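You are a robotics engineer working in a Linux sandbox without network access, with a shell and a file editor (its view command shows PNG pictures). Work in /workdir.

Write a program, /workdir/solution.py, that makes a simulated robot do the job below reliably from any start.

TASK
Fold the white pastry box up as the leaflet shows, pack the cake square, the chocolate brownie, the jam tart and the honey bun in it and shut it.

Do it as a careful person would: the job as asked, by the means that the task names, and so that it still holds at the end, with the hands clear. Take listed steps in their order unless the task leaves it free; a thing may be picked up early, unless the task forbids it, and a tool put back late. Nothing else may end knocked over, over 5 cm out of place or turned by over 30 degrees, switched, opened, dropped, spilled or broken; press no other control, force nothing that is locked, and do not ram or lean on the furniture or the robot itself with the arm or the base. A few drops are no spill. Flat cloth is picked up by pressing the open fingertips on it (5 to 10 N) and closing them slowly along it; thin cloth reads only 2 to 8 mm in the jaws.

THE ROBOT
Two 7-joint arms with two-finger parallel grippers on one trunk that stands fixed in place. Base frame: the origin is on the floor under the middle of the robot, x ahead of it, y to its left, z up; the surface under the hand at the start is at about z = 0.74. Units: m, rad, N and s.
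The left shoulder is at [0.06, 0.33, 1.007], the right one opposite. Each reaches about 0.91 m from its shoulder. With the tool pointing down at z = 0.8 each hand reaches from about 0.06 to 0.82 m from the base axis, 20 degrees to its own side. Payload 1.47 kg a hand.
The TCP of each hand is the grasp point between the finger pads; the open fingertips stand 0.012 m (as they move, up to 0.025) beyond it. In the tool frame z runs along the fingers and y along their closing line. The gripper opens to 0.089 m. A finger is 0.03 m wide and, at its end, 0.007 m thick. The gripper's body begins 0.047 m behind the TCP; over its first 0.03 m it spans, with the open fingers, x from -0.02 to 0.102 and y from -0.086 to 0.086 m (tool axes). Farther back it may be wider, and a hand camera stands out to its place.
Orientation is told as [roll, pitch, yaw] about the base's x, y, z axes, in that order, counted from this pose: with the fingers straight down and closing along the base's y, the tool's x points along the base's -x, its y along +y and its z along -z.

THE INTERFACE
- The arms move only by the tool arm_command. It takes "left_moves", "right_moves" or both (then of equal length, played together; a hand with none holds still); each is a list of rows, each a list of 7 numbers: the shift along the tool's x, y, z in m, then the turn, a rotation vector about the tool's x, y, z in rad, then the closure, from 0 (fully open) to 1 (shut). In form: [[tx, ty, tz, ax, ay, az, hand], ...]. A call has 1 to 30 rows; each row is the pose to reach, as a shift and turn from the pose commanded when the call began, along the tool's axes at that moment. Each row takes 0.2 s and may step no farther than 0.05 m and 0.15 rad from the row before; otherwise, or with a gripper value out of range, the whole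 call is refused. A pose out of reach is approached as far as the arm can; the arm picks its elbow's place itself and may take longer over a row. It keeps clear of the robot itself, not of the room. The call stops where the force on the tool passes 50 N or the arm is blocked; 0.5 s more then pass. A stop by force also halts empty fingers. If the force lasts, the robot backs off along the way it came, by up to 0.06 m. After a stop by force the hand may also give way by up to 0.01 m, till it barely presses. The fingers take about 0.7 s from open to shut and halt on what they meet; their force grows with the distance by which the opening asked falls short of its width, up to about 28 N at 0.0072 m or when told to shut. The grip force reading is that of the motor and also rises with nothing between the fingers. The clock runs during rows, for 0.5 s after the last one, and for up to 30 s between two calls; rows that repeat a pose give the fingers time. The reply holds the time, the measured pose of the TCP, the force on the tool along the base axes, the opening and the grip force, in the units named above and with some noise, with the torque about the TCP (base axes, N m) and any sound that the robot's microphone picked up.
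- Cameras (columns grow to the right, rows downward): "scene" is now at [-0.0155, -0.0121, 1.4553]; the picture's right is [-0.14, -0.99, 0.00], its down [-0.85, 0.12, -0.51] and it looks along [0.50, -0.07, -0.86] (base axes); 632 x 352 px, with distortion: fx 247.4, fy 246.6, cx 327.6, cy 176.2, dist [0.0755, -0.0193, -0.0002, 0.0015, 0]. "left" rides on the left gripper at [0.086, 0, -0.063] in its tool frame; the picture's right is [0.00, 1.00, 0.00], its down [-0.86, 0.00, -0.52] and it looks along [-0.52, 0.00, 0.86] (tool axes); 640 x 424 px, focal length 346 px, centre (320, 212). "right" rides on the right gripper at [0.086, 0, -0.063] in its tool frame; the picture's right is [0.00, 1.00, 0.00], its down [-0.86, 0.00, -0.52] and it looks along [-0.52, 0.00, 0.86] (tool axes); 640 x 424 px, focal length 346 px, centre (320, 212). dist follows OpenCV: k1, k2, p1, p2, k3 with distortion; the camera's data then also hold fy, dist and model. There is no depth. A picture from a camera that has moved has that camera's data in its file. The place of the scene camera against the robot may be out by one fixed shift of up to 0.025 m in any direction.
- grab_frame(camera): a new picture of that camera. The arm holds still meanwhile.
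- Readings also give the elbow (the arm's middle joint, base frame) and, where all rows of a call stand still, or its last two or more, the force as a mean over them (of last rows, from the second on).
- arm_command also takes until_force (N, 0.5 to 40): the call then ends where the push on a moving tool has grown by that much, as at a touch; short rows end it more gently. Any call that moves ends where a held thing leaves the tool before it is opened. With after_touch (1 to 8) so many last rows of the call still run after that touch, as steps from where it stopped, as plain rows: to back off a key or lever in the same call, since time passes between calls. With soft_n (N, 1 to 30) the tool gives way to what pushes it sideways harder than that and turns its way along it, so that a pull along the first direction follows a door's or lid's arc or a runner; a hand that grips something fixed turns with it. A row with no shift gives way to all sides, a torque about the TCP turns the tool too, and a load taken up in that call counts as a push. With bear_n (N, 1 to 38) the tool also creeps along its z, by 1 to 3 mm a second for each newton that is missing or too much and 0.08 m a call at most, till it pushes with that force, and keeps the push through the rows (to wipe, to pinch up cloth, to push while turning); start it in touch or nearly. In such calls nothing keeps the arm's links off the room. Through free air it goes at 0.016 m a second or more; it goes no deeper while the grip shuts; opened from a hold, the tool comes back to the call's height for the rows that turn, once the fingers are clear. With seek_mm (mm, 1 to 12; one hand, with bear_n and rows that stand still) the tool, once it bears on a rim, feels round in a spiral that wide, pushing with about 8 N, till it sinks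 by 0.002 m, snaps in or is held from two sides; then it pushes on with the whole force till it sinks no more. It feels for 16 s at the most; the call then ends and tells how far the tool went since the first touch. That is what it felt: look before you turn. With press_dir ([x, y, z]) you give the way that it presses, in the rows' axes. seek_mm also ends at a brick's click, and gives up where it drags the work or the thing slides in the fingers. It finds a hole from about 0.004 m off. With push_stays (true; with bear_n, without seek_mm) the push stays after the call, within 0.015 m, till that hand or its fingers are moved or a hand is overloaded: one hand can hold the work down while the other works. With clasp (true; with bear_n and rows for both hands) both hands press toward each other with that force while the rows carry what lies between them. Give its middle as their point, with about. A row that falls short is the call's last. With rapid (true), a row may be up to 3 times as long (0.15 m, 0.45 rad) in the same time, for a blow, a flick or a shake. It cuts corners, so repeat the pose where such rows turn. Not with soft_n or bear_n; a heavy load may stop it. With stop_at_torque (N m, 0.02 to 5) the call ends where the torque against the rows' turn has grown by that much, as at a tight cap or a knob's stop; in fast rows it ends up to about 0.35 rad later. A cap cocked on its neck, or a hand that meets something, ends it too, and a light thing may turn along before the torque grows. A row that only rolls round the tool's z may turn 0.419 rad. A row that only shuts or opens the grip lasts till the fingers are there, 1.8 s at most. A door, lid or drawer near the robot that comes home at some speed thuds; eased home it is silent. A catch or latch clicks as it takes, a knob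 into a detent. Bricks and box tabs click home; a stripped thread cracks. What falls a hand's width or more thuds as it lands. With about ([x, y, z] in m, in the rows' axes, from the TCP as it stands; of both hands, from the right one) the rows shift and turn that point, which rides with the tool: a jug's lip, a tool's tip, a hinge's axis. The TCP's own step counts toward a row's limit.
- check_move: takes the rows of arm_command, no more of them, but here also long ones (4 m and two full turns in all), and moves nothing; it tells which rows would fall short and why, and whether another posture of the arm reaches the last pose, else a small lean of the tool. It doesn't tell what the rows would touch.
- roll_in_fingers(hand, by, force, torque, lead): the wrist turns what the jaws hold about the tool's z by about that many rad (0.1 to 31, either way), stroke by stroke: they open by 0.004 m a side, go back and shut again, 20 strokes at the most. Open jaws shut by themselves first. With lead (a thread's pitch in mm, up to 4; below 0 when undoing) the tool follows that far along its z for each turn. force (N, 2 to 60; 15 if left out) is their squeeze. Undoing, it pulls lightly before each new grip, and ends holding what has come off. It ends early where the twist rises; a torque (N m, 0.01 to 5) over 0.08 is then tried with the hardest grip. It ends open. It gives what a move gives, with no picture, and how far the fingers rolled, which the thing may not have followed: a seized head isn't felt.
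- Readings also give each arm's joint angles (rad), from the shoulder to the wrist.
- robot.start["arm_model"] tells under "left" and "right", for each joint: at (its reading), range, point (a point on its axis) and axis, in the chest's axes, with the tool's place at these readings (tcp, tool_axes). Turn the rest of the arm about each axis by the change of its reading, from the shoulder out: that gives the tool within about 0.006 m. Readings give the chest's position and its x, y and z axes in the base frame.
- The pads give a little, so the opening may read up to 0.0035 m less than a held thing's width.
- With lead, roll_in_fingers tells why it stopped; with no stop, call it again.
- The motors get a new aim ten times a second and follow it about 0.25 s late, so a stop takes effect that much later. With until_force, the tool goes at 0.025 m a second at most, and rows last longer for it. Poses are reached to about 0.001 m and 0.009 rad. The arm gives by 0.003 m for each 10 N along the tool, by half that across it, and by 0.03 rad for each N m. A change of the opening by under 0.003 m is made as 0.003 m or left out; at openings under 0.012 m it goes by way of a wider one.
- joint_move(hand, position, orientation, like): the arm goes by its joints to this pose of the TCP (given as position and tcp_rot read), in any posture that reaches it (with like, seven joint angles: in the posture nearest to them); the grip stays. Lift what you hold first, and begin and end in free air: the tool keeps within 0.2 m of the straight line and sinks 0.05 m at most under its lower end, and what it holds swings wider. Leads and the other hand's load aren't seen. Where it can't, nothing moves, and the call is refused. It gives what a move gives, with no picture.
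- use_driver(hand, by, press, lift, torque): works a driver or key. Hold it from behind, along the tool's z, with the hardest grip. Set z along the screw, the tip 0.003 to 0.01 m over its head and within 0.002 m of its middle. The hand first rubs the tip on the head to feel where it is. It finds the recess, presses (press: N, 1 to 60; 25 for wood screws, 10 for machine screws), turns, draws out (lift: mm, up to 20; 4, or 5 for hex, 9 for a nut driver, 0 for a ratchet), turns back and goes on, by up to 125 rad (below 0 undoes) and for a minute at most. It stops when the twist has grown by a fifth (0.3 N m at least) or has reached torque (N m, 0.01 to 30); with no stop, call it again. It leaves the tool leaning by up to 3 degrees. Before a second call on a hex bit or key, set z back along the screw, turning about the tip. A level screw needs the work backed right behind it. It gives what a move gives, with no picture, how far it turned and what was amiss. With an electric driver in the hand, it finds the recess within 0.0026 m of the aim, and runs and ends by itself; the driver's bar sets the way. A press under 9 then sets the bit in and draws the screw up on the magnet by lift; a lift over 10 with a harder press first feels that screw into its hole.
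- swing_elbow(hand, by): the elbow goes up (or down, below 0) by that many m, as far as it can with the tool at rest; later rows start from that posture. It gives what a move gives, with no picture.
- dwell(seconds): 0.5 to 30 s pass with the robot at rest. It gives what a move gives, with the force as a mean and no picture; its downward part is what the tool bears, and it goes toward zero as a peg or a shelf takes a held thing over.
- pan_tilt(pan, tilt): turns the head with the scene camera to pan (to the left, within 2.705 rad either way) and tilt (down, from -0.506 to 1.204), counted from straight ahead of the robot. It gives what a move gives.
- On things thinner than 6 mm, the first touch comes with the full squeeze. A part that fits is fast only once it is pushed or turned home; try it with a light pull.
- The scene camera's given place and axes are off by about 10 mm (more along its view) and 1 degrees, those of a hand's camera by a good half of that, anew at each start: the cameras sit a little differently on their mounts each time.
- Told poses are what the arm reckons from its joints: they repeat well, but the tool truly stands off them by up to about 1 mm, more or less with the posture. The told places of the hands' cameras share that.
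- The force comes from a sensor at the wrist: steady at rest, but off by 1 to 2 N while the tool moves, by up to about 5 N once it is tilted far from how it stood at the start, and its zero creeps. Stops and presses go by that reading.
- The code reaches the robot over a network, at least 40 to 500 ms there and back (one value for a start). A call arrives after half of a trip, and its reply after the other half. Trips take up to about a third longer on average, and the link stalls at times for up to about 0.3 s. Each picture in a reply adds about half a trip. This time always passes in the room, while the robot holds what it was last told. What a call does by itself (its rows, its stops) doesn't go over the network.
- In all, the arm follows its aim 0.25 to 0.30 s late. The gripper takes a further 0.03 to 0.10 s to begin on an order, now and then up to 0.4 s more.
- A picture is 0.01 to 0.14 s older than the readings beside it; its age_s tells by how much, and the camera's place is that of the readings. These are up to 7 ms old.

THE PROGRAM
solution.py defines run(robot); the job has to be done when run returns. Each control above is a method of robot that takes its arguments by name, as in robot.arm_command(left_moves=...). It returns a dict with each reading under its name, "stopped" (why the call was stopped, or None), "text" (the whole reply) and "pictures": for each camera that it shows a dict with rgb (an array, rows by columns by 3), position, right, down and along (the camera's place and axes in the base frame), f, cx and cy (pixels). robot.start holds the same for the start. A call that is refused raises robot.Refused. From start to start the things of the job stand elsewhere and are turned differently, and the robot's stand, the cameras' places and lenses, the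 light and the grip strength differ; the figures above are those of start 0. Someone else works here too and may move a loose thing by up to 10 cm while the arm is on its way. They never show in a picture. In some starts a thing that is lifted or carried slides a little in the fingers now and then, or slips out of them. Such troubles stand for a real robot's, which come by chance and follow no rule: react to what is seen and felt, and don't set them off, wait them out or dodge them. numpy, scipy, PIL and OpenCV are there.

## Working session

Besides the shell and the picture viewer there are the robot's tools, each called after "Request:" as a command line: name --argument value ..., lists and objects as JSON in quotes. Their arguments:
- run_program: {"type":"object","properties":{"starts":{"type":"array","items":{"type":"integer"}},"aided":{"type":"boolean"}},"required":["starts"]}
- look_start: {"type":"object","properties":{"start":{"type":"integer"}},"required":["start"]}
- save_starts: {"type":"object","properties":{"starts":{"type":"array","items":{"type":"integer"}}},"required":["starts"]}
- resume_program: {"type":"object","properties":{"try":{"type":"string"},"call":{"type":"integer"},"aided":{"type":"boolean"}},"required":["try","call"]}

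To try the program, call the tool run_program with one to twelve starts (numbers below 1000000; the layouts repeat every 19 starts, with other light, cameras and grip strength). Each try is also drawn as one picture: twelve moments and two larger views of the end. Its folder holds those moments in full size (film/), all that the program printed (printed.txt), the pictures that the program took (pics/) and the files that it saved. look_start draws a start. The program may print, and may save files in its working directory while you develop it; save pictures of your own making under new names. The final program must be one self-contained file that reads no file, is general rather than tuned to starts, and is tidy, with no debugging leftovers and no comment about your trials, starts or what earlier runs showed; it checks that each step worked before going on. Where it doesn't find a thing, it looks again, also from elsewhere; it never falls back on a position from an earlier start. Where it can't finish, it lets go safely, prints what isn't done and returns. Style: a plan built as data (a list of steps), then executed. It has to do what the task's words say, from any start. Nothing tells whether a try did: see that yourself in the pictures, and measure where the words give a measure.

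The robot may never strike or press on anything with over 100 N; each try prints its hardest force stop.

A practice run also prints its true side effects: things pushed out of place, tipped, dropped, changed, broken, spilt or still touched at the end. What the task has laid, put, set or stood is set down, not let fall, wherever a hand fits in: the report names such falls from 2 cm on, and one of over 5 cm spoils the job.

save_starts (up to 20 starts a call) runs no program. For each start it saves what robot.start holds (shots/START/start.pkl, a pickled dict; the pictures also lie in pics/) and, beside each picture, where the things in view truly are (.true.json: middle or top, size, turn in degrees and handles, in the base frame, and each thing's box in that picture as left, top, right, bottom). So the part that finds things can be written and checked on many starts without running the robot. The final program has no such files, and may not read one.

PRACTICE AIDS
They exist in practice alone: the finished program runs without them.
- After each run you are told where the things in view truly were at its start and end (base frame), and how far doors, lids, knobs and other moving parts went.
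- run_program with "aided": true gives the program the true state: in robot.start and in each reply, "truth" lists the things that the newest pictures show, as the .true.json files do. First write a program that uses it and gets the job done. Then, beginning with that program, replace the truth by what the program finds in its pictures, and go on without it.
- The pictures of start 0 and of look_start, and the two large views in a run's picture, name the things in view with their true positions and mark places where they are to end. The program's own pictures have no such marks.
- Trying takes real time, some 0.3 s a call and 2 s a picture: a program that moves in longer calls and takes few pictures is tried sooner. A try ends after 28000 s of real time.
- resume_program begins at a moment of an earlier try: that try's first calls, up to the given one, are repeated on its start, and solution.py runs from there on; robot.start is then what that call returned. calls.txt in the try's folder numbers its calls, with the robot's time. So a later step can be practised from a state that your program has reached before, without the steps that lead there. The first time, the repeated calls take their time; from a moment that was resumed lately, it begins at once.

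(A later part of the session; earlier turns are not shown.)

Request:
run_program --starts '[6,7,16,17]' --aided true

```text
start 6: the program ran to its end; ended at 553 s after 281 calls; force stops 2, the hardest at 55 N; side effects: none; picture: runs/058_start6/film.png
truly, at the start (base frame, m): white pastry box middle [0.318, -0.004, 0.741], turned 175.0 degrees; cake square middle [0.493, 0.188, 0.752], turned -11.0 degrees; white pastry box inside top [0.318, -0.005, 0.743], turned 175.0 degrees; chocolate brownie middle [0.542, 0.287, 0.751], turned 87.0 degrees; jam tart middle [0.471, 0.282, 0.75], turned -1.0 degrees; honey bun middle [0.364, 0.293, 0.752], turned -9.0 degrees; folded yellow t-shirt middle [0.36, 0.501, 0.77], turned -89.0 degrees; white pastry box left side middle [0.424, -0.014, 0.741], turned to -0.0 degrees (shut 90.0, open 0.0); folded pink t-shirt middle [0.366, 0.506, 0.75], turned -91.0 degrees; box leaflet middle [0.599, -0.194, 0.873], turned -98.0 degrees; white pastry box left back ear middle [0.413, -0.124, 0.741], turned to 0.0 degrees (shut 90.0, open 0.0); white pastry box left front ear middle [0.434, 0.098, 0.741], turned to -0.0 degrees (shut 90.0, open 0.0); t-shirt leaflet middle [0.689, 0.4, 0.873], turned -90.0 degrees; white pastry box back wall middle [0.307, -0.114, 0.741], turned to -0.0 degrees (shut 90.0, open 0.0); white pastry box front wall middle [0.328, 0.107, 0.741], turned to -0.0 degrees (shut 90.0, open 0.0); white pastry box left lid wing middle [0.393, -0.232, 0.741], turned to 0.0 degrees (shut 90.0, open 0.0)
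truly, at the end (base frame, m): white pastry box middle [0.398, -0.103, 0.741], turned 156.0 degrees; cake square middle [0.493, 0.188, 0.752], turned -11.0 degrees; white pastry box inside top [0.397, -0.104, 0.743], turned 156.0 degrees; chocolate brownie middle [0.542, 0.287, 0.751], turned 87.0 degrees; jam tart middle [0.471, 0.282, 0.75], turned -1.0 degrees; honey bun middle [0.364, 0.293, 0.752], turned -9.0 degrees; white pastry box left back ear middle [0.419, -0.204, 0.772], turned to 89.1 degrees (shut 90.0, open 0.0); white pastry box right side middle [0.309, -0.063, 0.76], turned to 49.0 degrees (shut 90.0, open 0.0); white pastry box inner wall middle [0.461, 0.037, 0.779], turned to -1.1 degrees (shut 90.0, open 0.0); white pastry box right front ear middle [0.354, 0.04, 0.76], turned to -1.5 degrees (shut 90.0, open 0.0); white pastry box left front ear middle [0.485, -0.051, 0.772], turned to 90.0 degrees (shut 90.0, open 0.0); white pastry box wall top middle [0.454, 0.021, 0.758], turned to 36.9 degrees (shut 90.0, open 0.0); white pastry box front wall middle [0.443, -0.002, 0.748], turned to 15.7 degrees (shut 90.0, open 0.0); white pastry box left lid wing middle [0.396, -0.343, 0.742], turned to 1.3 degrees (shut 90.0, open 0.0); white pastry box lid middle [0.309, -0.301, 0.742], turned to -0.0 degrees (shut 90.0, open 0.0); white pastry box back wall middle [0.353, -0.204, 0.742], turned to 0.0 degrees (shut 90.0, open 0.0)
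truly, parts that move: white pastry box left side turns from 90 (shut) to 0 (open) degrees: -0 at the start, -0 to 141 on the way, 76.9 at the end; white pastry box left back ear turns from 90 (shut) to 0 (open) degrees: 0 at the start, -13.3 to 172 on the way, 89.1 at the end; white pastry box left front ear turns from 90 (shut) to 0 (open) degrees: -0 at the start, -13.3 to 172 on the way, 90 at the end; white pastry box back wall turns from 90 (shut) to 0 (open) degrees: -0 at the start, -2.9 to 23 on the way, 0 at the end; white pastry box front wall turns from 90 (shut) to 0 (open) degrees: -0 at the start, -0.1 to 96.1 on the way, 15.7 at the end; white pastry box left lid wing turns from 90 (shut) to 0 (open) degrees: 0 at the start, 0 to 1.4 on the way, 1.3 at the end; white pastry box inner wall turns from 90 (shut) to 0 (open) degrees: 0 at the start, -5.7 to 7.3 on the way, -1.1 at the end; white pastry box lid turns from 90 (shut) to 0 (open) degrees: 0 at the start, -1.8 to 0.6 on the way, -0 at the end
Could not roll the inner wall over the ears: dev. Not done: roll the inner wall over the ears; raise the back wall; fold the lid's wings and flap; square the wings; pack the chocolate brownie; pack the honey bun; pack the jam tart; pack the cake square; slide the box to the middle; shut the lid

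start 7: the program ran to its end; ended at 371 s after 187 calls; force stops 0; side effects: none; picture: runs/058_start7/film.png
truly, at the start (base frame, m): white pastry box middle [0.52, -0.183, 0.741], turned 169.0 degrees; cake square middle [0.488, 0.128, 0.752], turned 4.0 degrees; white pastry box inside top [0.52, -0.185, 0.743], turned 169.0 degrees; chocolate brownie middle [0.372, 0.099, 0.751], turned -98.0 degrees; jam tart middle [0.594, 0.082, 0.75], turned 118.0 degrees; honey bun middle [0.348, -0.048, 0.752], turned 18.0 degrees; box leaflet middle [0.749, -0.304, 0.873], turned -95.0 degrees; white pastry box left side middle [0.624, -0.204, 0.741], turned to 0.0 degrees (shut 90.0, open 0.0); white pastry box left back ear middle [0.603, -0.313, 0.741], turned to 0.0 degrees (shut 90.0, open 0.0); white pastry box back wall middle [0.499, -0.293, 0.741], turned to -0.0 degrees (shut 90.0, open 0.0); white pastry box left front ear middle [0.646, -0.094, 0.741], turned to -0.0 degrees (shut 90.0, open 0.0); white pastry box front wall middle [0.542, -0.074, 0.741], turned to -0.0 degrees (shut 90.0, open 0.0); folded yellow t-shirt middle [0.46, 0.351, 0.77], turned -89.0 degrees; white pastry box left lid wing middle [0.572, -0.418, 0.741], turned to 0.0 degrees (shut 90.0, open 0.0); white pastry box wall top middle [0.547, -0.047, 0.741], turned to -0.0 degrees (shut 90.0, open 0.0); white pastry box right side middle [0.416, -0.163, 0.741], turned to 0.0 degrees (shut 90.0, open 0.0)
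truly, at the end (base frame, m): white pastry box middle [0.373, -0.258, 0.742], turned 166.0 degrees; cake square middle [0.488, 0.128, 0.752], turned 4.0 degrees; white pastry box inside top [0.372, -0.26, 0.743], turned 166.0 degrees; chocolate brownie middle [0.372, 0.099, 0.751], turned -98.0 degrees; jam tart middle [0.594, 0.082, 0.75], turned 118.0 degrees; honey bun middle [0.348, -0.048, 0.752], turned 18.0 degrees; white pastry box inner wall middle [0.406, -0.121, 0.793], turned to 1.3 degrees (shut 90.0, open 0.0); white pastry box right front ear middle [0.33, -0.162, 0.775], turned to 89.7 degrees (shut 90.0, open 0.0); white pastry box left back ear middle [0.413, -0.354, 0.773], turned to 89.8 degrees (shut 90.0, open 0.0); white pastry box wall top middle [0.404, -0.13, 0.766], turned to 43.8 degrees (shut 90.0, open 0.0); white pastry box left front ear middle [0.451, -0.191, 0.773], turned to 88.9 degrees (shut 90.0, open 0.0); white pastry box front wall middle [0.399, -0.152, 0.752], turned to 26.2 degrees (shut 90.0, open 0.0); white pastry box right side middle [0.284, -0.236, 0.764], turned to 67.3 degrees (shut 90.0, open 0.0); white pastry box right back ear middle [0.261, -0.345, 0.765], turned to 6.9 degrees (shut 90.0, open 0.0); white pastry box back wall middle [0.346, -0.366, 0.742], turned to -0.0 degrees (shut 90.0, open 0.0); white pastry box left side middle [0.459, -0.279, 0.765], turned to 74.1 degrees (shut 90.0, open 0.0)
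truly, parts that move: white pastry box left side turns from 90 (shut) to 0 (open) degrees: 0 at the start, 0 to 135.7 on the way, 74.1 at the end; white pastry box left back ear turns from 90 (shut) to 0 (open) degrees: 0 at the start, -3.8 to 172 on the way, 89.8 at the end; white pastry box back wall turns from 90 (shut) to 0 (open) degrees: -0 at the start, -2.9 to 23.5 on the way, -0 at the end; white pastry box left front ear turns from 90 (shut) to 0 (open) degrees: -0 at the start, -2.6 to 172 on the way, 88.9 at the end; white pastry box front wall turns from 90 (shut) to 0 (open) degrees: -0 at the start, -0.1 to 91.5 on the way, 26.2 at the end; white pastry box left lid wing turns from 90 (shut) to 0 (open) degrees: 0 at the start, 0 to 1.4 on the way, 1.3 at the end; white pastry box wall top turns from 90 (shut) to 0 (open) degrees: -0 at the start, -0 to 91.9 on the way, 43.8 at the end; white pastry box right side turns from 90 (shut) to 0 (open) degrees: 0 at the start, 0 to 137.9 on the way, 67.3 at the end
Could not roll the inner wall over the ears: dev. Not done: roll the inner wall over the ears; raise the back wall; fold the lid's wings and flap; square the wings; pack the chocolate brownie; pack the honey bun; pack the jam tart; pack the cake square; slide the box to the middle; shut the lid

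start 16: the program ran to its end; ended at 638 s after 291 calls; force stops 0; side effects: none; picture: runs/058_start16/film.png
truly, at the start (base frame, m): white pastry box middle [0.382, -0.308, 0.741], turned -179.0 degrees; cake square middle [0.516, -0.019, 0.752], turned -152.0 degrees; white pastry box inside top [0.382, -0.309, 0.743], turned -179.0 degrees; chocolate brownie middle [0.312, 0.067, 0.751], turned 11.0 degrees; jam tart middle [0.401, -0.049, 0.75], turned 17.0 degrees; honey bun middle [0.344, 0.178, 0.752], turned 13.0 degrees; white pastry box left side middle [0.488, -0.305, 0.741], turned to 0.0 degrees (shut 90.0, open 0.0); box leaflet middle [0.636, -0.354, 0.873], turned -87.0 degrees; white pastry box left front ear middle [0.485, -0.193, 0.741], turned to -0.0 degrees (shut 90.0, open 0.0); white pastry box front wall middle [0.379, -0.196, 0.741], turned to -0.0 degrees (shut 90.0, open 0.0); white pastry box wall top middle [0.378, -0.168, 0.741], turned to -0.0 degrees (shut 90.0, open 0.0); white pastry box left back ear middle [0.49, -0.416, 0.741], turned to 0.0 degrees (shut 90.0, open 0.0); white pastry box back wall middle [0.385, -0.419, 0.741], turned to -0.0 degrees (shut 90.0, open 0.0); white pastry box inner wall middle [0.378, -0.141, 0.741], turned to 0.0 degrees (shut 90.0, open 0.0); white pastry box right side middle [0.276, -0.31, 0.741], turned to 0.0 degrees (shut 90.0, open 0.0); white pastry box right front ear middle [0.273, -0.198, 0.741], turned to -0.0 degrees (shut 90.0, open 0.0)
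truly, at the end (base frame, m): white pastry box inside top [0.381, 0.001, 0.743], turned -180.0 degrees; white pastry box wall top middle [0.381, 0.087, 0.791], turned to 88.7 degrees (shut 90.0, open 0.0); white pastry box lid flap middle [0.381, 0.078, 0.77], turned to 86.9 degrees (shut 90.0, open 0.0); white pastry box inner wall middle [0.381, 0.083, 0.766], turned to 90.5 degrees (shut 90.0, open 0.0); white pastry box front wall middle [0.381, 0.09, 0.766], turned to 89.4 degrees (shut 90.0, open 0.0); white pastry box lid middle [0.381, -0.004, 0.79], turned to 92.8 degrees (shut 90.0, open 0.0); white pastry box right lid wing middle [0.306, -0.001, 0.771], turned to 97.0 degrees (shut 90.0, open 0.0); white pastry box left lid wing middle [0.459, -0.001, 0.771], turned to 88.2 degrees (shut 90.0, open 0.0); white pastry box right side middle [0.3, 0.003, 0.766], turned to 91.2 degrees (shut 90.0, open 0.0); white pastry box left side middle [0.462, 0.003, 0.766], turned to 90.2 degrees (shut 90.0, open 0.0); white pastry box back wall middle [0.381, -0.085, 0.766], turned to 87.5 degrees (shut 90.0, open 0.0); folded yellow t-shirt middle [0.36, 0.351, 0.77], turned -89.0 degrees; folded pink t-shirt middle [0.366, 0.357, 0.75], turned -91.0 degrees; t-shirt leaflet middle [0.689, 0.25, 0.873], turned -90.0 degrees; box leaflet middle [0.636, -0.354, 0.873], turned -87.0 degrees
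truly, parts that move: white pastry box left side turns from 90 (shut) to 0 (open) degrees: 0 at the start, 0 to 142.1 on the way, 90.2 at the end; white pastry box left front ear turns from 90 (shut) to 0 (open) degrees: -0 at the start, -16.2 to 172 on the way, 89.6 at the end; white pastry box front wall turns from 90 (shut) to 0 (open) degrees: -0 at the start, -0 to 93.4 on the way, 89.4 at the end; white pastry box wall top turns from 90 (shut) to 0 (open) degrees: -0 at the start, -0 to 96.9 on the way, 88.7 at the end; white pastry box left back ear turns from 90 (shut) to 0 (open) degrees: 0 at the start, -16.2 to 172 on the way, 89.6 at the end; white pastry box back wall turns from 90 (shut) to 0 (open) degrees: -0 at the start, -3.3 to 90.7 on the way, 87.5 at the end; white pastry box inner wall turns from 90 (shut) to 0 (open) degrees: 0 at the start, 0 to 110.2 on the way, 90.5 at the end; white pastry box right side turns from 90 (shut) to 0 (open) degrees: 0 at the start, 0 to 137.7 on the way, 91.2 at the end

start 17: the program ran to its end; ended at 521 s after 223 calls; force stops 0; side effects: none; picture: runs/058_start17/film.png
truly, at the start (base frame, m): white pastry box middle [0.383, -0.165, 0.741], turned -176.0 degrees; cake square middle [0.535, 0.1, 0.752], turned 143.0 degrees; white pastry box inside top [0.383, -0.167, 0.743], turned -176.0 degrees; chocolate brownie middle [0.423, 0.258, 0.751], turned 101.0 degrees; jam tart middle [0.279, 0.058, 0.75], turned 169.0 degrees; honey bun middle [0.369, 0.143, 0.752], turned 29.0 degrees; box leaflet middle [0.647, -0.187, 0.873], turned -85.0 degrees; white pastry box back wall middle [0.39, -0.276, 0.741], turned to -0.0 degrees (shut 90.0, open 0.0); white pastry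 box left back ear middle [0.496, -0.269, 0.741], turned to 0.0 degrees (shut 90.0, open 0.0); white pastry box left side middle [0.489, -0.158, 0.741], turned to 0.0 degrees (shut 90.0, open 0.0); white pastry box right back ear middle [0.285, -0.282, 0.741], turned to 0.0 degrees (shut 90.0, open 0.0); white pastry box lid middle [0.397, -0.382, 0.741], turned to 0.0 degrees (shut 90.0, open 0.0); white pastry box left lid wing middle [0.493, -0.379, 0.741], turned to 0.0 degrees (shut 90.0, open 0.0); white pastry box right side middle [0.277, -0.172, 0.741], turned to 0.0 degrees (shut 90.0, open 0.0); white pastry box front wall middle [0.376, -0.054, 0.741], turned to -0.0 degrees (shut 90.0, open 0.0); white pastry box left front ear middle [0.482, -0.046, 0.741], turned to -0.0 degrees (shut 90.0, open 0.0)
truly, at the end (base frame, m): white pastry box middle [0.415, -0.16, 0.741], turned -180.0 degrees; cake square middle [0.535, 0.1, 0.752], turned 143.0 degrees; white pastry box inside top [0.415, -0.162, 0.743], turned -180.0 degrees; chocolate brownie middle [0.423, 0.258, 0.751], turned 101.0 degrees; jam tart middle [0.279, 0.058, 0.75], turned 169.0 degrees; honey bun middle [0.369, 0.143, 0.752], turned 29.0 degrees; white pastry box wall top middle [0.415, -0.077, 0.791], turned to 89.1 degrees (shut 90.0, open 0.0); white pastry box front wall middle [0.415, -0.074, 0.766], turned to 89.4 degrees (shut 90.0, open 0.0); white pastry box inner wall middle [0.415, -0.081, 0.766], turned to 90.0 degrees (shut 90.0, open 0.0); white pastry box right side middle [0.333, -0.161, 0.766], turned to 89.4 degrees (shut 90.0, open 0.0); white pastry box left side middle [0.497, -0.16, 0.766], turned to 90.1 degrees (shut 90.0, open 0.0); white pastry box lid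 flap middle [0.416, -0.443, 0.844], turned to 64.1 degrees (shut 90.0, open 0.0); white pastry box left lid wing middle [0.494, -0.363, 0.811], turned to 85.6 degrees (shut 90.0, open 0.0); white pastry box right lid wing middle [0.336, -0.363, 0.811], turned to 82.8 degrees (shut 90.0, open 0.0); white pastry box lid middle [0.416, -0.367, 0.793], turned to -0.3 degrees (shut 90.0, open 0.0); white pastry box right back ear middle [0.361, -0.244, 0.766], turned to 90.4 degrees (shut 90.0, open 0.0)
truly, parts that move: white pastry box back wall turns from 90 (shut) to 0 (open) degrees: -0 at the start, -3.2 to 91 on the way, 23.3 at the end; white pastry box left back ear turns from 90 (shut) to 0 (open) degrees: 0 at the start, -18.4 to 172 on the way, 89.6 at the end; white pastry box left side turns from 90 (shut) to 0 (open) degrees: 0 at the start, 0 to 143 on the way, 90.1 at the end; white pastry box right back ear turns from 90 (shut) to 0 (open) degrees: 0 at the start, -5.6 to 172 on the way, 90.4 at the end; white pastry box lid turns from 90 (shut) to 0 (open) degrees: 0 at the start, -2 to 5.5 on the way, -0.3 at the end; white pastry box left lid wing turns from 90 (shut) to 0 (open) degrees: 0 at the start, 0 to 172 on the way, 85.6 at the end; white pastry box right side turns from 90 (shut) to 0 (open) degrees: 0 at the start, 0 to 137.9 on the way, 89.4 at the end; white pastry box front wall turns from 90 (shut) to 0 (open) degrees: -0 at the start, -0 to 94.4 on the way, 89.4 at the end
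Could not square the wings: dev. Not done: square the wings; pack the chocolate brownie; pack the honey bun; pack the jam tart; pack the cake square; slide the box to the middle; shut the lid
```

```bash
cd /workdir; for r in 6 7 16 17; do echo "#### $r"; W=230 ./lg 058_start$r | cut -c1-900; done
```

```text
#### 6
== 0 find the blank and the table's edge @ 0 t=0.0 edge 210.75157690240556 3.0 leaflet [ 514.1 -122.8 0. ] -7.5 x=317 y=-3 yaw=-5 | true x=318 y=-4 yaw=-5
1@11 places {'choc': array([-45., -6.]), 'hone': array([-0., -1.]), 'jam ': array([-0., -2.]), 'cake': array([-0., -2.])}
2@13 !! the arm was stopped: stopped in row 10 (left hand): the force on the tool passed its limit at 50 N (the readings are from after the stop); the commanded pose is now the measured one true x=349 y=-85 yaw=4 | err y=1.7 true x=333 y=-52 yaw=3 | err 
3@32 true ns=77 bw=3 x=334 y=-48 yaw=4 | err y=1.5
4@45 true fs=76 bw=3 x=334 y=-48 yaw=3 | err 
5@55 true ns=47 x=383 y=-39 yaw=-7 | err ns=29.0 nbe=-6.7 y=1.7 true fs=76 ns=50 x=426 y=-36 yaw=-16 | err ns=26.5
6@80 true ns=50 fbe=91 x=428 y=-36 yaw=-16 | err ns=26.3
7@91 true ns=50 ffe=91 fbe=91 x=429 y=-35 yaw=-15 | err ns=26.2
8@103 !! the arm was stopped: stopped in row 8 (left hand): the force on the tool passed its limit at 55 N (the readings are from after the stop); the commanded pose is now the measured one true fs=75 ns=51 ffe=91 fbe=90 x=445 y=-51 yaw=-24 | err ns=24.8 nfe=93.3
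9@117 true ns=48 ffe=91 fbe=90 fw=12 x=446 y=-48 yaw=-24 | err ns=28.3 nfe=92.5
10@125 true fs=75 ns=49 ffe=91 fbe=90 fw=45 wt=48 x=379 y=-51 yaw=-25 | err ns=27.3 nfe=93.5 wt=-3.0
11@143 true fs=77 ns=49 ffe=90 fbe=90 fw=27 wt=47 x=362 y=-89 yaw=-26 | err fs=6.1 ns=-29.6 nfe=93.5 fw=68.0 wt=42.4 iw=88.7 x=5.5 true fs=77 ns=49 ffe=90 fbe=89 fw=16 wt=38 x=380 y=-97 yaw=-25 | err ns=-4.6 nfe=93.3 fw=91.1 wt=50.6 iw=90.3 x=2.4 true ns=49 ffe=90 fbe=89 fw=16 wt=37 x=398 y=-103 yaw=-24 | err ns=-4.6 nfe=93.3 fw=91.8 wt=52.1 iw=91.1 x=2.1 !! not folded far enough: far side, near side FAILED Failed('not folded far enough: far side, near side') !! dev
end 281 fs=77 ns=49 ffe=90 fbe=89 nbe=3 fw=16 wt=37 x=398 y=-103 yaw=-24
#### 7
== 0 find the blank and the table's edge @ 0 t=0.0 edge 306.01325082319505 0.0 leaflet [ 655.4 -297.6 0. ] -5.5 x=521 y=-183 yaw=-11 | true x=520 y=-183 yaw=-11
1@11 places {'choc': array([-1., 1.]), 'hone': array([-1., -0.]), 'jam ': array([-1., -1.]), 'cake': array([0., 0.])}
2@13 true x=434 y=-287 yaw=-5 | err y=1.9 true x=427 y=-284 yaw=-2 | err true x=425 y=-284 yaw=-1 | err true x=425 y=-284 yaw=-1 | err 
3@42 true ns=74 bw=3 x=424 y=-283 yaw=-1 | err 
4@54 true fs=74 ns=74 bw=3 x=416 y=-285 yaw=-2 | err 
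5@64 true ns=58 x=462 y=-280 yaw=-12 | err nw=-3.2 y=2.2 !! a pose was out of reach !! a pose was out of reach true ns=74 x=463 y=-280 yaw=-12 | err 
6@85 true ns=74 fbe=90 x=464 y=-282 yaw=-12 | err 
7@97 true ns=74 ffe=90 fbe=90 x=466 y=-282 yaw=-12 | err 
8@109 true ns=71 ffe=90 nfe=91 fbe=90 x=468 y=-282 yaw=-12 | err nfe=13.3
9@121 true ns=71 ffe=89 nfe=90 fbe=90 fw=17 x=468 y=-281 yaw=-12 | err nfe=14.3
10@129 true ns=71 ffe=90 nfe=90 fbe=90 fw=45 wt=47 x=383 y=-215 yaw=-12 | err nfe=13.7
11@142 !! the box is not to be made out true fs=74 ns=67 ffe=89 nfe=90 fbe=90 nbe=7 fw=26 wt=44 x=373 y=-258 yaw=-14 | err fs=15.9 ns=22.7 nfe=14.3 nbe=77.1 fw=62.8 wt=45.2 iw=88.7 x=9.9 y=43.4 yaw=2.4 FAILED Failed('the box is not to be made out') !! dev
end 187 fs=74 ns=67 ffe=89 nfe=90 fbe=90 nbe=7 fw=26 wt=44 x=373 y=-258 yaw=-14
#### 16
== 0 find the blank and the table's edge @ 0 t=0.0 edge 204.9781413381391 0.5 leaflet [ 540.3 -325. 0. ] 3.5 x=382 y=-306 yaw=1 | true x=382 y=-308 yaw=1
1@11 places {'choc': array([-0., 0.]), 'hone': array([-0., 3.]), 'jam ': array([-0., 1.]), 'cake': array([-0., 1.])}
2@13 true x=322 y=-285 yaw=0 | err 
3@20 true bw=4 x=322 y=-284 yaw=0 | err lid=3.0
4@32 true bw=5 x=318 y=-287 yaw=-1 | err lid=3.2 y=1.7 true fs=77 ns=74 ffe=-3 bw=5 x=317 y=-290 yaw=-2 | err 
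5@52 true ns=58 ffe=-3 nbe=3 x=359 y=-286 yaw=-11 | err y=1.7 true ns=72 ffe=-3 nbe=93 x=360 y=-286 yaw=-11 | err 
6@74 true ns=72 ffe=-3 fbe=91 nbe=92 x=360 y=-287 yaw=-12 | err 
7@85 true ns=72 ffe=91 fbe=91 nbe=92 x=362 y=-287 yaw=-12 | err 
8@97 true ns=73 ffe=91 nfe=91 fbe=91 nbe=92 x=363 y=-287 yaw=-12 | err nfe=10.7
9@109 true ns=72 ffe=90 nfe=90 fbe=91 nbe=92 fw=17 x=363 y=-286 yaw=-12 | err nfe=11.8
10@117 true ns=72 ffe=90 nfe=91 fbe=91 nbe=92 fw=45 wt=48 x=364 y=-215 yaw=-12 | err nfe=10.8 wt=-3.4
11@130 true ns=91 ffe=90 nfe=90 fbe=89 nbe=92 fw=89 wt=91 iw=89 x=361 y=-215 yaw=-13 | err nfe=13.5
12@154 true fs=90 ns=91 ffe=90 nfe=90 nbe=91 fw=89 wt=91 iw=89 x=360 y=-217 yaw=-13 | err nfe=14.7
13@162 true fs=90 ns=91 ffe=90 nfe=90 fw=89 wt=90 iw=89 fw=63 flap=65 x=395 y=-213 yaw=0 | err nfe=14.9
14@183 true fs=90 ns=91 ffe=90 nfe=90 fw=89 wt=90 iw=89 fw=80 nw=91 flap=64 x=397 y=-214 yaw=-1 | err nfe=14.9 true fs=90 ns=91 ffe=90 nfe=90 fw=89 wt=90 iw=89 fw=86 nw=98 flap=64 x=398 y=-214 yaw=-1 | err nfe=15.0
15@211 held [3.3 1.8] true [0.8 0.4 2.7] F 1.9 held [ 0.9 -0.9] true [0.2 0.3 1.6] F 1.3 tray {'wnie': (array([-44., -23.]), array([-44., -24.]))}
16@225 held [0.9 1.5] true [ 1. -0.4 4.7] F 1.3 held [0.3 1.8] true [-0.4 -0.5 4.7] F 1.0 tray {' bun': (array([-22., 44.]), array([-20., 41.])), 'wnie': (array([-44., -23.]), array([-44., -24.]))}
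17@239 held [0.6 2.4] true [-0.2 0.6 3.5] F 0.9 held [1.8 0. ] true [ 0.5 -0.5 3.8] F 1.2 tray {' bun': (array([-22., 44.]), array([-20., 41.])), 'wnie': (array([-44., -23.]), array([-44., -24.])), 'tart': (array([42., 21.]), array([42., 20.]))}
18@253 held [ 1.2 -0.3] true [ 0.1 -0.4 3.5] F 1.2 held [0. 0.9] true [-0.9 -0.4 4.3] F 1.8 tray {' bun': (array([-22., 44.]), array([-21., 42.])), 'wnie': (array([-44., -23.]), array([-44., -24.])), 'tart': (array([41., 21.]), array([42., 20.])), 'uare': (array([ 25., -44.]), array([ 24., -45.]))}
19@267 true fs=90 ns=91 ffe=90 nfe=90 fw=89 wt=89 iw=90 fw=86 nw=98 flap=64 x=381 yaw=0 | err nfe=18.4 fw=-5.2
20@274 true ns=91 ffe=90 nfe=90 fw=89 wt=89 iw=90 lid=93 fw=88 nw=97 flap=87 x=381 y=3 yaw=0 | err nfe=18.4 fw=-7.2 flap=-22.3
end 291 fs=90 ns=91 ffe=90 nfe=90 fbe=90 nbe=90 fw=89 wt=89 iw=90 bw=88 lid=93 fw=88 nw=97 flap=87 x=381 y=3 yaw=0
#### 17
== 0 find the blank and the table's edge @ 0 t=0.0 edge 205.9602319997725 0.0 leaflet [ 551.5 -177.7 0. ] 4.0 x=384 y=-164 yaw=4 | true x=383 y=-165 yaw=4
1@11 places {'choc': array([-3., -4.]), 'hone': array([1., 1.]), 'jam ': array([ 1., -0.]), 'cake': array([ 2., -0.])}
2@13 true x=327 y=-182 yaw=0 | err true x=322 y=-181 yaw=0 | err 
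3@27 true ns=75 bw=4 x=324 y=-177 yaw=0 | err 
4@39 true fs=78 ffe=-5 fbe=-5 bw=4 x=324 y=-177 yaw=0 | err 
5@49 true ns=47 ffe=-5 fbe=-5 nbe=3 x=374 y=-172 yaw=-11 | err ns=27.1 nbe=73.9 true ns=62 ffe=-5 fbe=-5 nbe=92 x=377 y=-172 yaw=-11 | err 
6@71 true ns=62 ffe=-5 fbe=91 nbe=92 x=377 y=-173 yaw=-12 | err 
7@82 true ns=62 ffe=91 fbe=91 nbe=92 x=379 y=-172 yaw=-12 | err 
8@94 true ns=63 ffe=91 nfe=91 fbe=91 nbe=92 x=380 y=-172 yaw=-12 | err nfe=13.1
9@106 true ns=63 ffe=90 nfe=90 fbe=91 nbe=92 fw=17 x=379 y=-171 yaw=-11 | err nfe=14.1
10@114 true ns=62 ffe=90 nfe=91 fbe=91 nbe=91 fw=46 wt=46 x=380 y=-172 yaw=-11 | err nfe=14.2 fw=3.9
11@127 true ns=90 ffe=90 nfe=90 fbe=90 nbe=89 fw=89 wt=90 iw=89 x=380 y=-172 yaw=-12 | err nfe=16.3
12@152 true fs=90 ns=90 ffe=90 nfe=90 nbe=90 fw=89 wt=90 iw=89 x=381 y=-173 yaw=-12 | err nfe=15.2
13@160 true fs=90 ns=90 ffe=90 nfe=90 fbe=90 nbe=90 fw=89 wt=89 iw=90 flap=64 x=412 y=-159 yaw=0 | err nfe=15.8
14@181 true fs=90 ns=90 ffe=90 nfe=90 fw=89 wt=89 iw=90 fw=78 nw=78 flap=64 x=413 y=-159 yaw=0 | err nfe=15.5 true fs=90 ns=89 ffe=90 nfe=90 fw=89 wt=89 iw=90 fw=78 nw=81 flap=64 x=414 y=-160 yaw=0 | err nfe=15.1 nw=-4.2 true fs=90 ns=89 ffe=90 nfe=90 fw=89 wt=89 iw=90 fw=86 nw=83 flap=64 x=415 y=-160 yaw=0 | err nfe=14.8 fw=-4.8 nw=-4.6 !! not folded far enough: near wing FAILED Failed('not folded far enough: near wing') !! dev
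end 223 fs=90 ns=89 ffe=90 nfe=90 fbe=90 nbe=90 fw=89 wt=89 iw=90 bw=23 fw=86 nw=83 flap=64 x=415 y=-160 yaw=0
```

View /workdir/runs/058_start16/film.png

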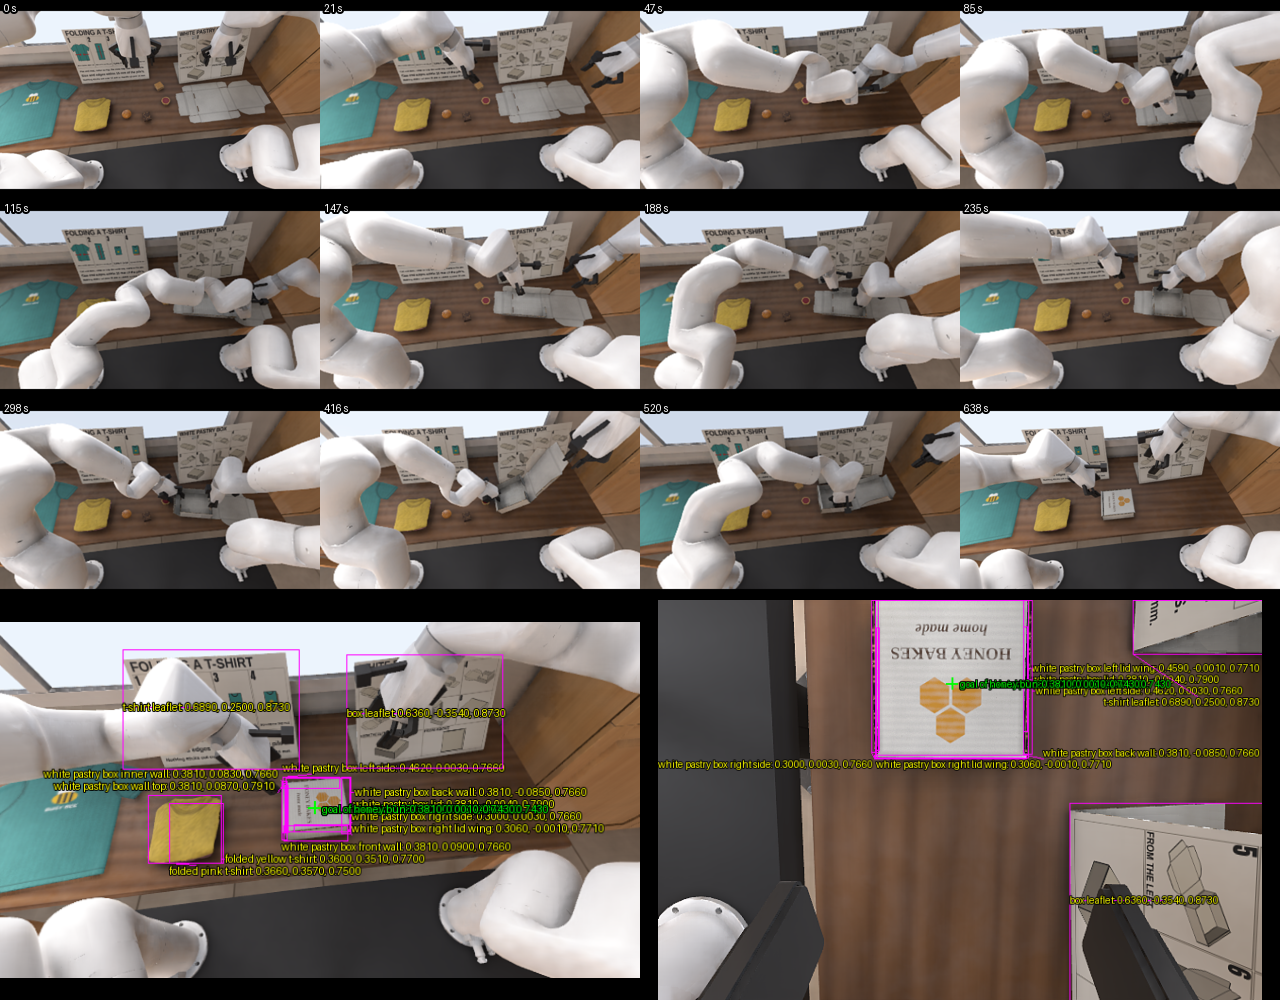

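```bash
cd /workdir; ./lg 058_start17 5 14 | cut -c1-170; ./lg 058_start6 2 | cut -c1-170;  ./lg 058_start16 4 | cut -c1-170; ./lg 058_start7 4 5 | cut -c1-250 | grep -v look_down
```

```text
== 5 fold the near back ear in after call 49 t=88.5
   50 fold_near_ba:1 R[45,-221,106]F[0,0,0]g0/19  d[-1,-1]+0 
   51 fold_near_ba:1 R[46,-222,12]F[0,0,0]g0/19  d[-1,-1]+0 
   52 fold_near_ba:1 R[45,-221,9]F[-5,0,20]g0/18 lid=0 tilt=4 d[-1,-1]+0 
   53 fold_ear:19 L[-127,-146,85]F[0,0,0]g0/20  d[-1,-1]+0 
   54 fold_ear:20 L[-51,-150,24]F[0,0,0]g0/20 nbe=3 bw=-1 tilt=0 d[47,5]-10 
   55 fold_ear:22 L[-88,-72,27]F[-6,1,4]g0/17 ns=22 nbe=1 d[51,4]-11 
   56 fold_ear:24 L[-85,-128,85]F[0,0,0]g58/0 ns=47 nbe=3 d[51,4]-11 
   57 fold_near_ba:3 R[44,-222,101]F[0,-1,0]g0/19  d[49,4]-11 
   58 look_down:4 L[6,83,193]F[0,0,0]g88/0 R[16,-151,206]F[0,0,0]g89/0  d[49,4]-11 
  true ns=47 ffe=-5 fbe=-5 nbe=3 x=374 y=-172 yaw=-11 | err ns=27.1 nbe=73.9
   61 fold_near_ba:1 R[45,-220,106]F[0,0,0]g0/17  d[-1,-1]+0 
   62 fold_near_ba:1 R[45,-221,13]F[0,-1,0]g0/17  d[-1,-1]+0 
   63 fold_near_ba:1 R[45,-220,8]F[-6,-1,21]g0/18  d[-1,-1]+0 
   64 fold_ear:19 L[-127,-146,85]F[1,0,0]g0/20  d[-1,-1]+0 
   65 fold_ear:20 L[-51,-151,24]F[1,0,0]g0/20 ns=63 nbe=54 d[0,-1]+0 
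   66 fold_ear:22 L[-80,-74,25]F[2,-3,0]g8/24 ns=87 nbe=172 d[2,-1]+0 
   67 fold_ear:24 L[-84,-128,84]F[0,0,0]g58/0 ns=62 nbe=92 d[2,-1]+0 
   68 fold_near_ba:3 R[45,-221,102]F[1,-1,0]g0/17  d[2,-1]+0 
   69 look_down:4 L[-15,81,193]F[0,0,0]g89/0 R[39,-149,199]F[0,-1,0]g89/0  d[2,-1]+0 
  true ns=62 ffe=-5 fbe=-5 nbe=92 x=377 y=-172 yaw=-11 | err 
== 14 square the wings after call 181 t=417.2
   182 square_wings:13 L[1,-139,112]F[0,0,0]g0/19 R[71,-280,189]F[1,-1,0]g0/18 bw=26 d[0,0]-0 
   183 square_wings:14 L[1,-159,5]F[0,0,2]g0/19 bw=22 tilt=22 d[-1,-7]-0 
   184 square_wings:15 L[2,-160,4]F[-6,9,20]g0/19  d[0,-8]-0 
   185 square_wings:18 R[118,-240,102]F[0,-1,0]g0/18  d[0,-8]-0 
   186 square_wings:19 R[49,-241,13]F[2,-2,8]g0/18 fw=172 d[0,-8]-0 
   187 square_wings:22 R[105,-241,107]F[1,-1,0]g0/19 fw=78 d[0,-8]-0 
   188 square_wings:18 R[-118,-241,101]F[1,-1,0]g0/18  d[1,-9]-0 
   189 square_wings:19 R[-47,-241,13]F[-7,0,14]g0/18 nw=172 d[0,-9]-0 
   190 square_wings:22 R[-103,-241,107]F[1,-1,0]g0/18 nw=78 d[0,-9]-0 
   191 square_wings:24 R[1,-280,220]F[1,-1,0]g0/18  d[0,-9]-0 
   192 square_wings:25 L[0,-139,108]F[0,0,1]g0/19 bw=24 tilt=0 d[1,0]-0 
   193 look_down:4 L[0,84,193]F[0,0,0]g89/0 R[10,-145,279]F[1,-1,0]g88/0  d[1,0]-0 
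  true fs=90 ns=90 ffe=90 nfe=90 fw=89 wt=89 iw=90 fw=78 nw=78 flap=64 x=413 y=-159 yaw=0 | err nfe=15.5
   196 square_wings:13 L[-1,-140,112]F[0,0,0]g0/18 R[71,-280,189]F[1,-1,0]g0/17  d[0,0]-0 
   197 square_wings:14 L[-1,-159,6]F[0,0,1]g0/18 bw=22 tilt=21 d[0,-7]-0 
   198 square_wings:15 L[0,-161,4]F[-6,8,20]g0/19  d[1,-9]-0 
   199 square_wings:18 R[112,-242,106]F[1,-1,0]g0/18  d[1,-9]-0 
   200 square_wings:19 R[50,-242,13]F[0,0,11]g0/17 fw=172 d[1,-9]-0 
   201 square_wings:22 R[105,-242,108]F[1,-1,0]g0/18 fw=78 d[1,-9]-0 
   202 square_wings:18 R[-112,-242,105]F[1,-1,0]g0/18  d[2,-10]-0 
   203 square_wings:19 R[-47,-242,13]F[-6,0,15]g0/17 nw=172 d[2,-10]-0 
   204 square_wings:22 R[-103,-241,107]F[1,-1,0]g0/18 nw=81 d[2,-10]-0 
   205 square_wings:24 R[1,-280,220]F[1,-1,0]g0/18  d[2,-10]-0 
   206 square_wings:25 L[0,-139,105]F[0,0,0]g0/19 bw=24 tilt=0 d[1,-1]-0 
   207 look_down:4 L[-1,82,194]F[0,0,0]g89/0 R[10,-145,279]F[1,-1,0]g88/0  d[1,-1]-0 
  true fs=90 ns=89 ffe=90 nfe=90 fw=89 wt=89 iw=90 fw=78 nw=81 flap=64 x=414 y=-160 yaw=0 | err nfe=15.1 nw=-4.2
   210 square_wings:13 L[-1,-141,111]F[0,0,1]g0/20 R[71,-280,189]F[1,-1,0]g0/19  d[0,-1]-0 
   211 square_wings:14 L[-1,-159,6]F[1,-1,1]g0/19 bw=21 tilt=21 d[0,-7]-0 
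   212 square_wings:15 L[0,-161,4]F[-5,9,19]g0/19  d[1,-9]-0 
   213 square_wings:18 R[111,-241,106]F[1,-1,0]g0/18  d[1,-9]-0 
   214 square_wings:19 R[49,-240,13]F[2,0,9]g0/18 fw=172 d[1,-10]-0 
   215 square_wings:22 R[105,-241,107]F[1,-1,0]g0/18 fw=86 d[1,-10]-0 
   216 square_wings:18 R[-111,-241,105]F[1,-1,0]g0/18  d[2,-10]-0 
   217 square_wings:19 R[-47,-240,13]F[-6,1,17]g0/18 nw=172 d[2,-10]-0 
   218 square_wings:22 R[-103,-241,107]F[1,-1,0]g0/19 nw=83 d[2,-10]-0 
   219 square_wings:24 R[1,-279,220]F[1,-1,0]g0/18  d[2,-10]-0 
   220 square_wings:25 L[-1,-140,105]F[0,0,1]g0/19 bw=23 tilt=0 d[1,-1]-0 
   221 look_down:4 L[0,83,194]F[0,0,1]g89/0 R[10,-144,280]F[1,-1,0]g88/0  d[1,-1]-0 
  true fs=90 ns=89 ffe=90 nfe=90 fw=89 wt=89 iw=90 fw=86 nw=83 flap=64 x=415 y=-160 yaw=0 | err nfe=14.8 fw=-4.8 nw=-4.6
  !! not folded far enough: near wing
FAILED Failed('not folded far enough: near wing') 
  !! dev
== end 223 fs=90 ns=89 ffe=90 nfe=90 fbe=90 nbe=90 fw=89 wt=89 iw=90 bw=23 fw=86 nw=83 flap=64 x=415 y=-160 yaw=0
== 2 slide the blank to the table's edge after call 13 t=20.0
   14 drag_to_edge:16 L[36,61,100]F[0,0,0]g0/23 R[34,-219,99]F[0,0,0]g0/21  d[1,-1]+0 
   15 drag_to_edge:17 L[35,60,5]F[0,0,0]g0/23 R[35,-220,6]F[0,0,0]g0/22  d[1,-1]+0 
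   16 drag_to_edge:18 L[42,24,3]F[0,0,0]g0/23 R[54,-255,3]F[0,0,0]g0/21  d[14,-35]+2 stops so far: 1, the hardest at 50 N | stopped in row 10 (left hand): the force on th
  !! the arm was stopped: stopped in row 10 (left hand): the force on the tool passed its limit at 50 N (the readings are from after the stop); 
   17 let_go:7 L[41,25,150]F[0,0,0]g0/23  d[14,-35]+2 stops so far: 1, the hardest at 50 N
   18 let_go:7 R[53,-253,150]F[0,0,0]g0/22  d[14,-35]+2 stops so far: 1, the hardest at 50 N
   19 drag_to_edge:16 L[35,60,100]F[0,0,0]g0/23 R[35,-220,100]F[0,0,0]g0/22  d[14,-35]+2 stops so far: 1, the hardest at 50 N
   20 drag_to_edge:17 L[35,60,5]F[0,0,0]g0/22 R[35,-221,6]F[0,0,0]g0/21  d[14,-35]+2 stops so far: 1, the hardest at 50 N
   21 drag_to_edge:18 L[49,-2,3]F[-2,1,7]g0/22 R[103,-277,3]F[-2,0,4]g0/22  d[39,-79]+9 stops so far: 1, the hardest at 50 N
   22 drag_to_edge:19 L[50,0,99]F[0,0,0]g0/22 R[103,-275,99]F[0,0,0]g0/22  d[39,-79]+9 stops so far: 1, the hardest at 50 N
   23 look_down:4 L[5,85,192]F[0,0,0]g89/0 R[2,-153,192]F[0,0,0]g88/0  d[15,-32]+1 stops so far: 1, the hardest at 50 N
  true x=349 y=-85 yaw=4 | err y=1.7
   26 drag_to_edge:16 L[36,61,98]F[0,0,-1]g0/23 R[35,-219,98]F[0,0,0]g0/22  d[1,-2]-0 stops so far: 1, the hardest at 50 N
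   27 drag_to_edge:17 L[36,61,5]F[0,0,0]g0/22 R[35,-219,5]F[0,0,0]g0/22  d[1,-2]-0 stops so far: 1, the hardest at 50 N
   28 drag_to_edge:18 L[21,98,3]F[1,-3,6]g0/22 R[14,-179,3]F[2,-1,4]g0/22  d[-12,31]-1 stops so far: 1, the hardest at 50 N
   29 drag_to_edge:19 L[17,102,96]F[0,0,0]g0/23 R[10,-179,98]F[0,0,0]g0/21  d[-13,32]-1 stops so far: 1, the hardest at 50 N
   30 look_down:4 L[4,85,189]F[0,0,0]g89/0 R[2,-153,193]F[0,0,0]g89/0  d[1,2]+0 stops so far: 1, the hardest at 50 N
  true x=333 y=-52 yaw=3 | err 
== 4 raise the far side after call 32 t=59.2
   33 raise_far_si:18 R[105,-26,105]F[0,0,0]g50/0  d[0,-1]-0 
   34 raise_far_si:19 L[-51,27,104]F[1,0,0]g0/23  d[0,-1]-0 
   35 raise_far_si:19 L[-53,27,10]F[1,0,0]g0/22  d[0,-1]-0 
   36 raise_far_si:19 L[-52,25,8]F[-1,9,21]g0/22  d[1,-3]-0 
   37 raise_far_si:20 R[30,-11,29]F[0,0,0]g27/0 fs=14 d[-4,-5]-1 
   38 raise_far_si:21 R[75,-11,117]F[0,0,0]g35/0  d[-4,-5]-1 
   39 raise_far_si:22 L[-52,27,96]F[0,0,-1]g0/23  d[-4,-4]-1 
   40 look_down:4 L[8,83,194]F[1,0,0]g89/0 R[17,-153,201]F[0,0,0]g89/0  d[-4,-4]-1 
  true bw=5 x=318 y=-287 yaw=-1 | err lid=3.2 y=1.7
   43 raise_far_si:18 R[111,-26,103]F[0,0,0]g50/0  d[0,-2]-0 
   44 raise_far_si:19 L[-53,26,106]F[1,0,0]g0/22  d[0,-2]-0 
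   45 raise_far_si:19 L[-52,27,11]F[0,0,0]g0/22  d[0,-2]-0 
   46 raise_far_si:19 L[-51,24,8]F[-2,9,22]g0/22  d[1,-4]-0 
   47 raise_far_si:20 R[34,-12,32]F[4,0,9]g29/1.6 fs=142 ffe=-16 fbe=-16 d[-1,-6]-1 
   48 raise_far_si:21 R[76,-11,116]F[0,0,0]g35/0 fs=77 ffe=-3 fbe=-2 d[-1,-7]-1 
   49 raise_far_si:22 L[-51,27,95]F[1,1,-1]g0/23  d[-1,-5]-1 
   50 look_down:4 L[11,83,193]F[0,1,-1]g88/0 R[24,-152,203]F[0,0,0]g89/0  d[-1,-5]-1 
  true fs=77 ns=74 ffe=-3 bw=5 x=317 y=-290 yaw=-2 | err 
== 4 raise the far side after call 54 t=94.5
   55 raise_far_si:18 R[108,-25,105]F[-1,0,0]g50/0  d[0,-1]-0 
   56 raise_far_si:19 L[-54,27,102]F[0,0,0]g0/23  d[0,-1]-0 
   57 raise_far_si:19 L[-55,27,9]F[0,0,2]g0/22  d[0,-1]-0 
   58 raise_far_si:19 L[-54,26,9]F[-4,7,21]g0/22  d[0,-2]-0 
   59 raise_far_si:20 R[34,-12,31]F[3,0,5]g29/1.7 fs=136 ffe=-3 fbe=-4 d[-8,-5]-1 
   60 raise_far_si:21 R[76,-11,117]F[-1,0,0]g35/0 fs=74 fbe=-1 d[-8,-5]-1 
   61 raise_far_si:22 L[-56,27,97]F[-1,0,0]g0/22  d[-8,-4]-1 
  true fs=74 ns=74 bw=3 x=416 y=-285 yaw=-2 | err 
== 5 fold the near back ear in after call 64 t=113.6
   65 fold_near_ba:1 R[45,-220,107]F[0,0,0]g0/20  d[0,-1]+0 
   66 fold_near_ba:1 R[45,-221,13]F[0,0,0]g0/20  d[0,-1]+0 
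   67 fold_near_ba:1 R[45,-222,9]F[-8,1,22]g0/22 lid=0 tilt=4 d[0,-1]+0 
   68 fold_ear:19 L[-127,-145,86]F[0,0,0]g0/22  d[0,-1]+0 
   69 fold_ear:20 L[-51,-150,25]F[0,0,0]g0/22 nbe=4 bw=-1 tilt=0 d[48,6]-10 
   70 fold_ear:22 L[-81,-73,32]F[0,1,8]g8/28 ns=39 nbe=17 d[47,6]-10 
   71 fold_ear:24 L[-85,-128,85]F[0,0,0]g58/0 ns=58 nbe=2 d[47,6]-10 
   72 fold_near_ba:3 R[43,-221,99]F[0,0,0]g0/20  d[46,5]-10 
  true ns=58 x=462 y=-280 yaw=-12 | err nw=-3.2 y=2.2
   76 fold_near_ba:1 R[46,-221,106]F[0,0,0]g0/22  d[2,-2]-0 
   77 fold_near_ba:1 R[46,-221,12]F[0,0,0]g0/22  d[2,-2]-0 
   78 fold_near_ba:1 R[46,-221,9]F[-7,1,20]g0/23  d[2,-2]-0 
   79 fold_ear:19 L[-125,-145,86]F[-1,0,0]g0/23  d[2,-2]-0 
   80 fold_ear:20 L[-86,-140,26]F[-2,-1,1]g0/23 ns=89 nbe=21 d[3,-2]-0 left hand out of reach, approached as far as the arm can: row 6 (row 6: the arm is stretched; short by 0.005 m and 0.0 rad)
  !! a pose was out of reach
   81 let_go:7 L[-84,-134,117]F[-1,0,0]g0/22 ns=74 nbe=6 d[3,-2]-0 left hand out of reach, approached as far as the arm can: row 7 (row 7: the arm is stretched; short by 0.033 m and 0.0 rad)
  !! a pose was out of reach
   82 let_go:7 R[46,-227,142]F[0,0,0]g0/23  d[3,-2]-0 
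  true ns=74 x=463 y=-280 yaw=-12 | err 
```

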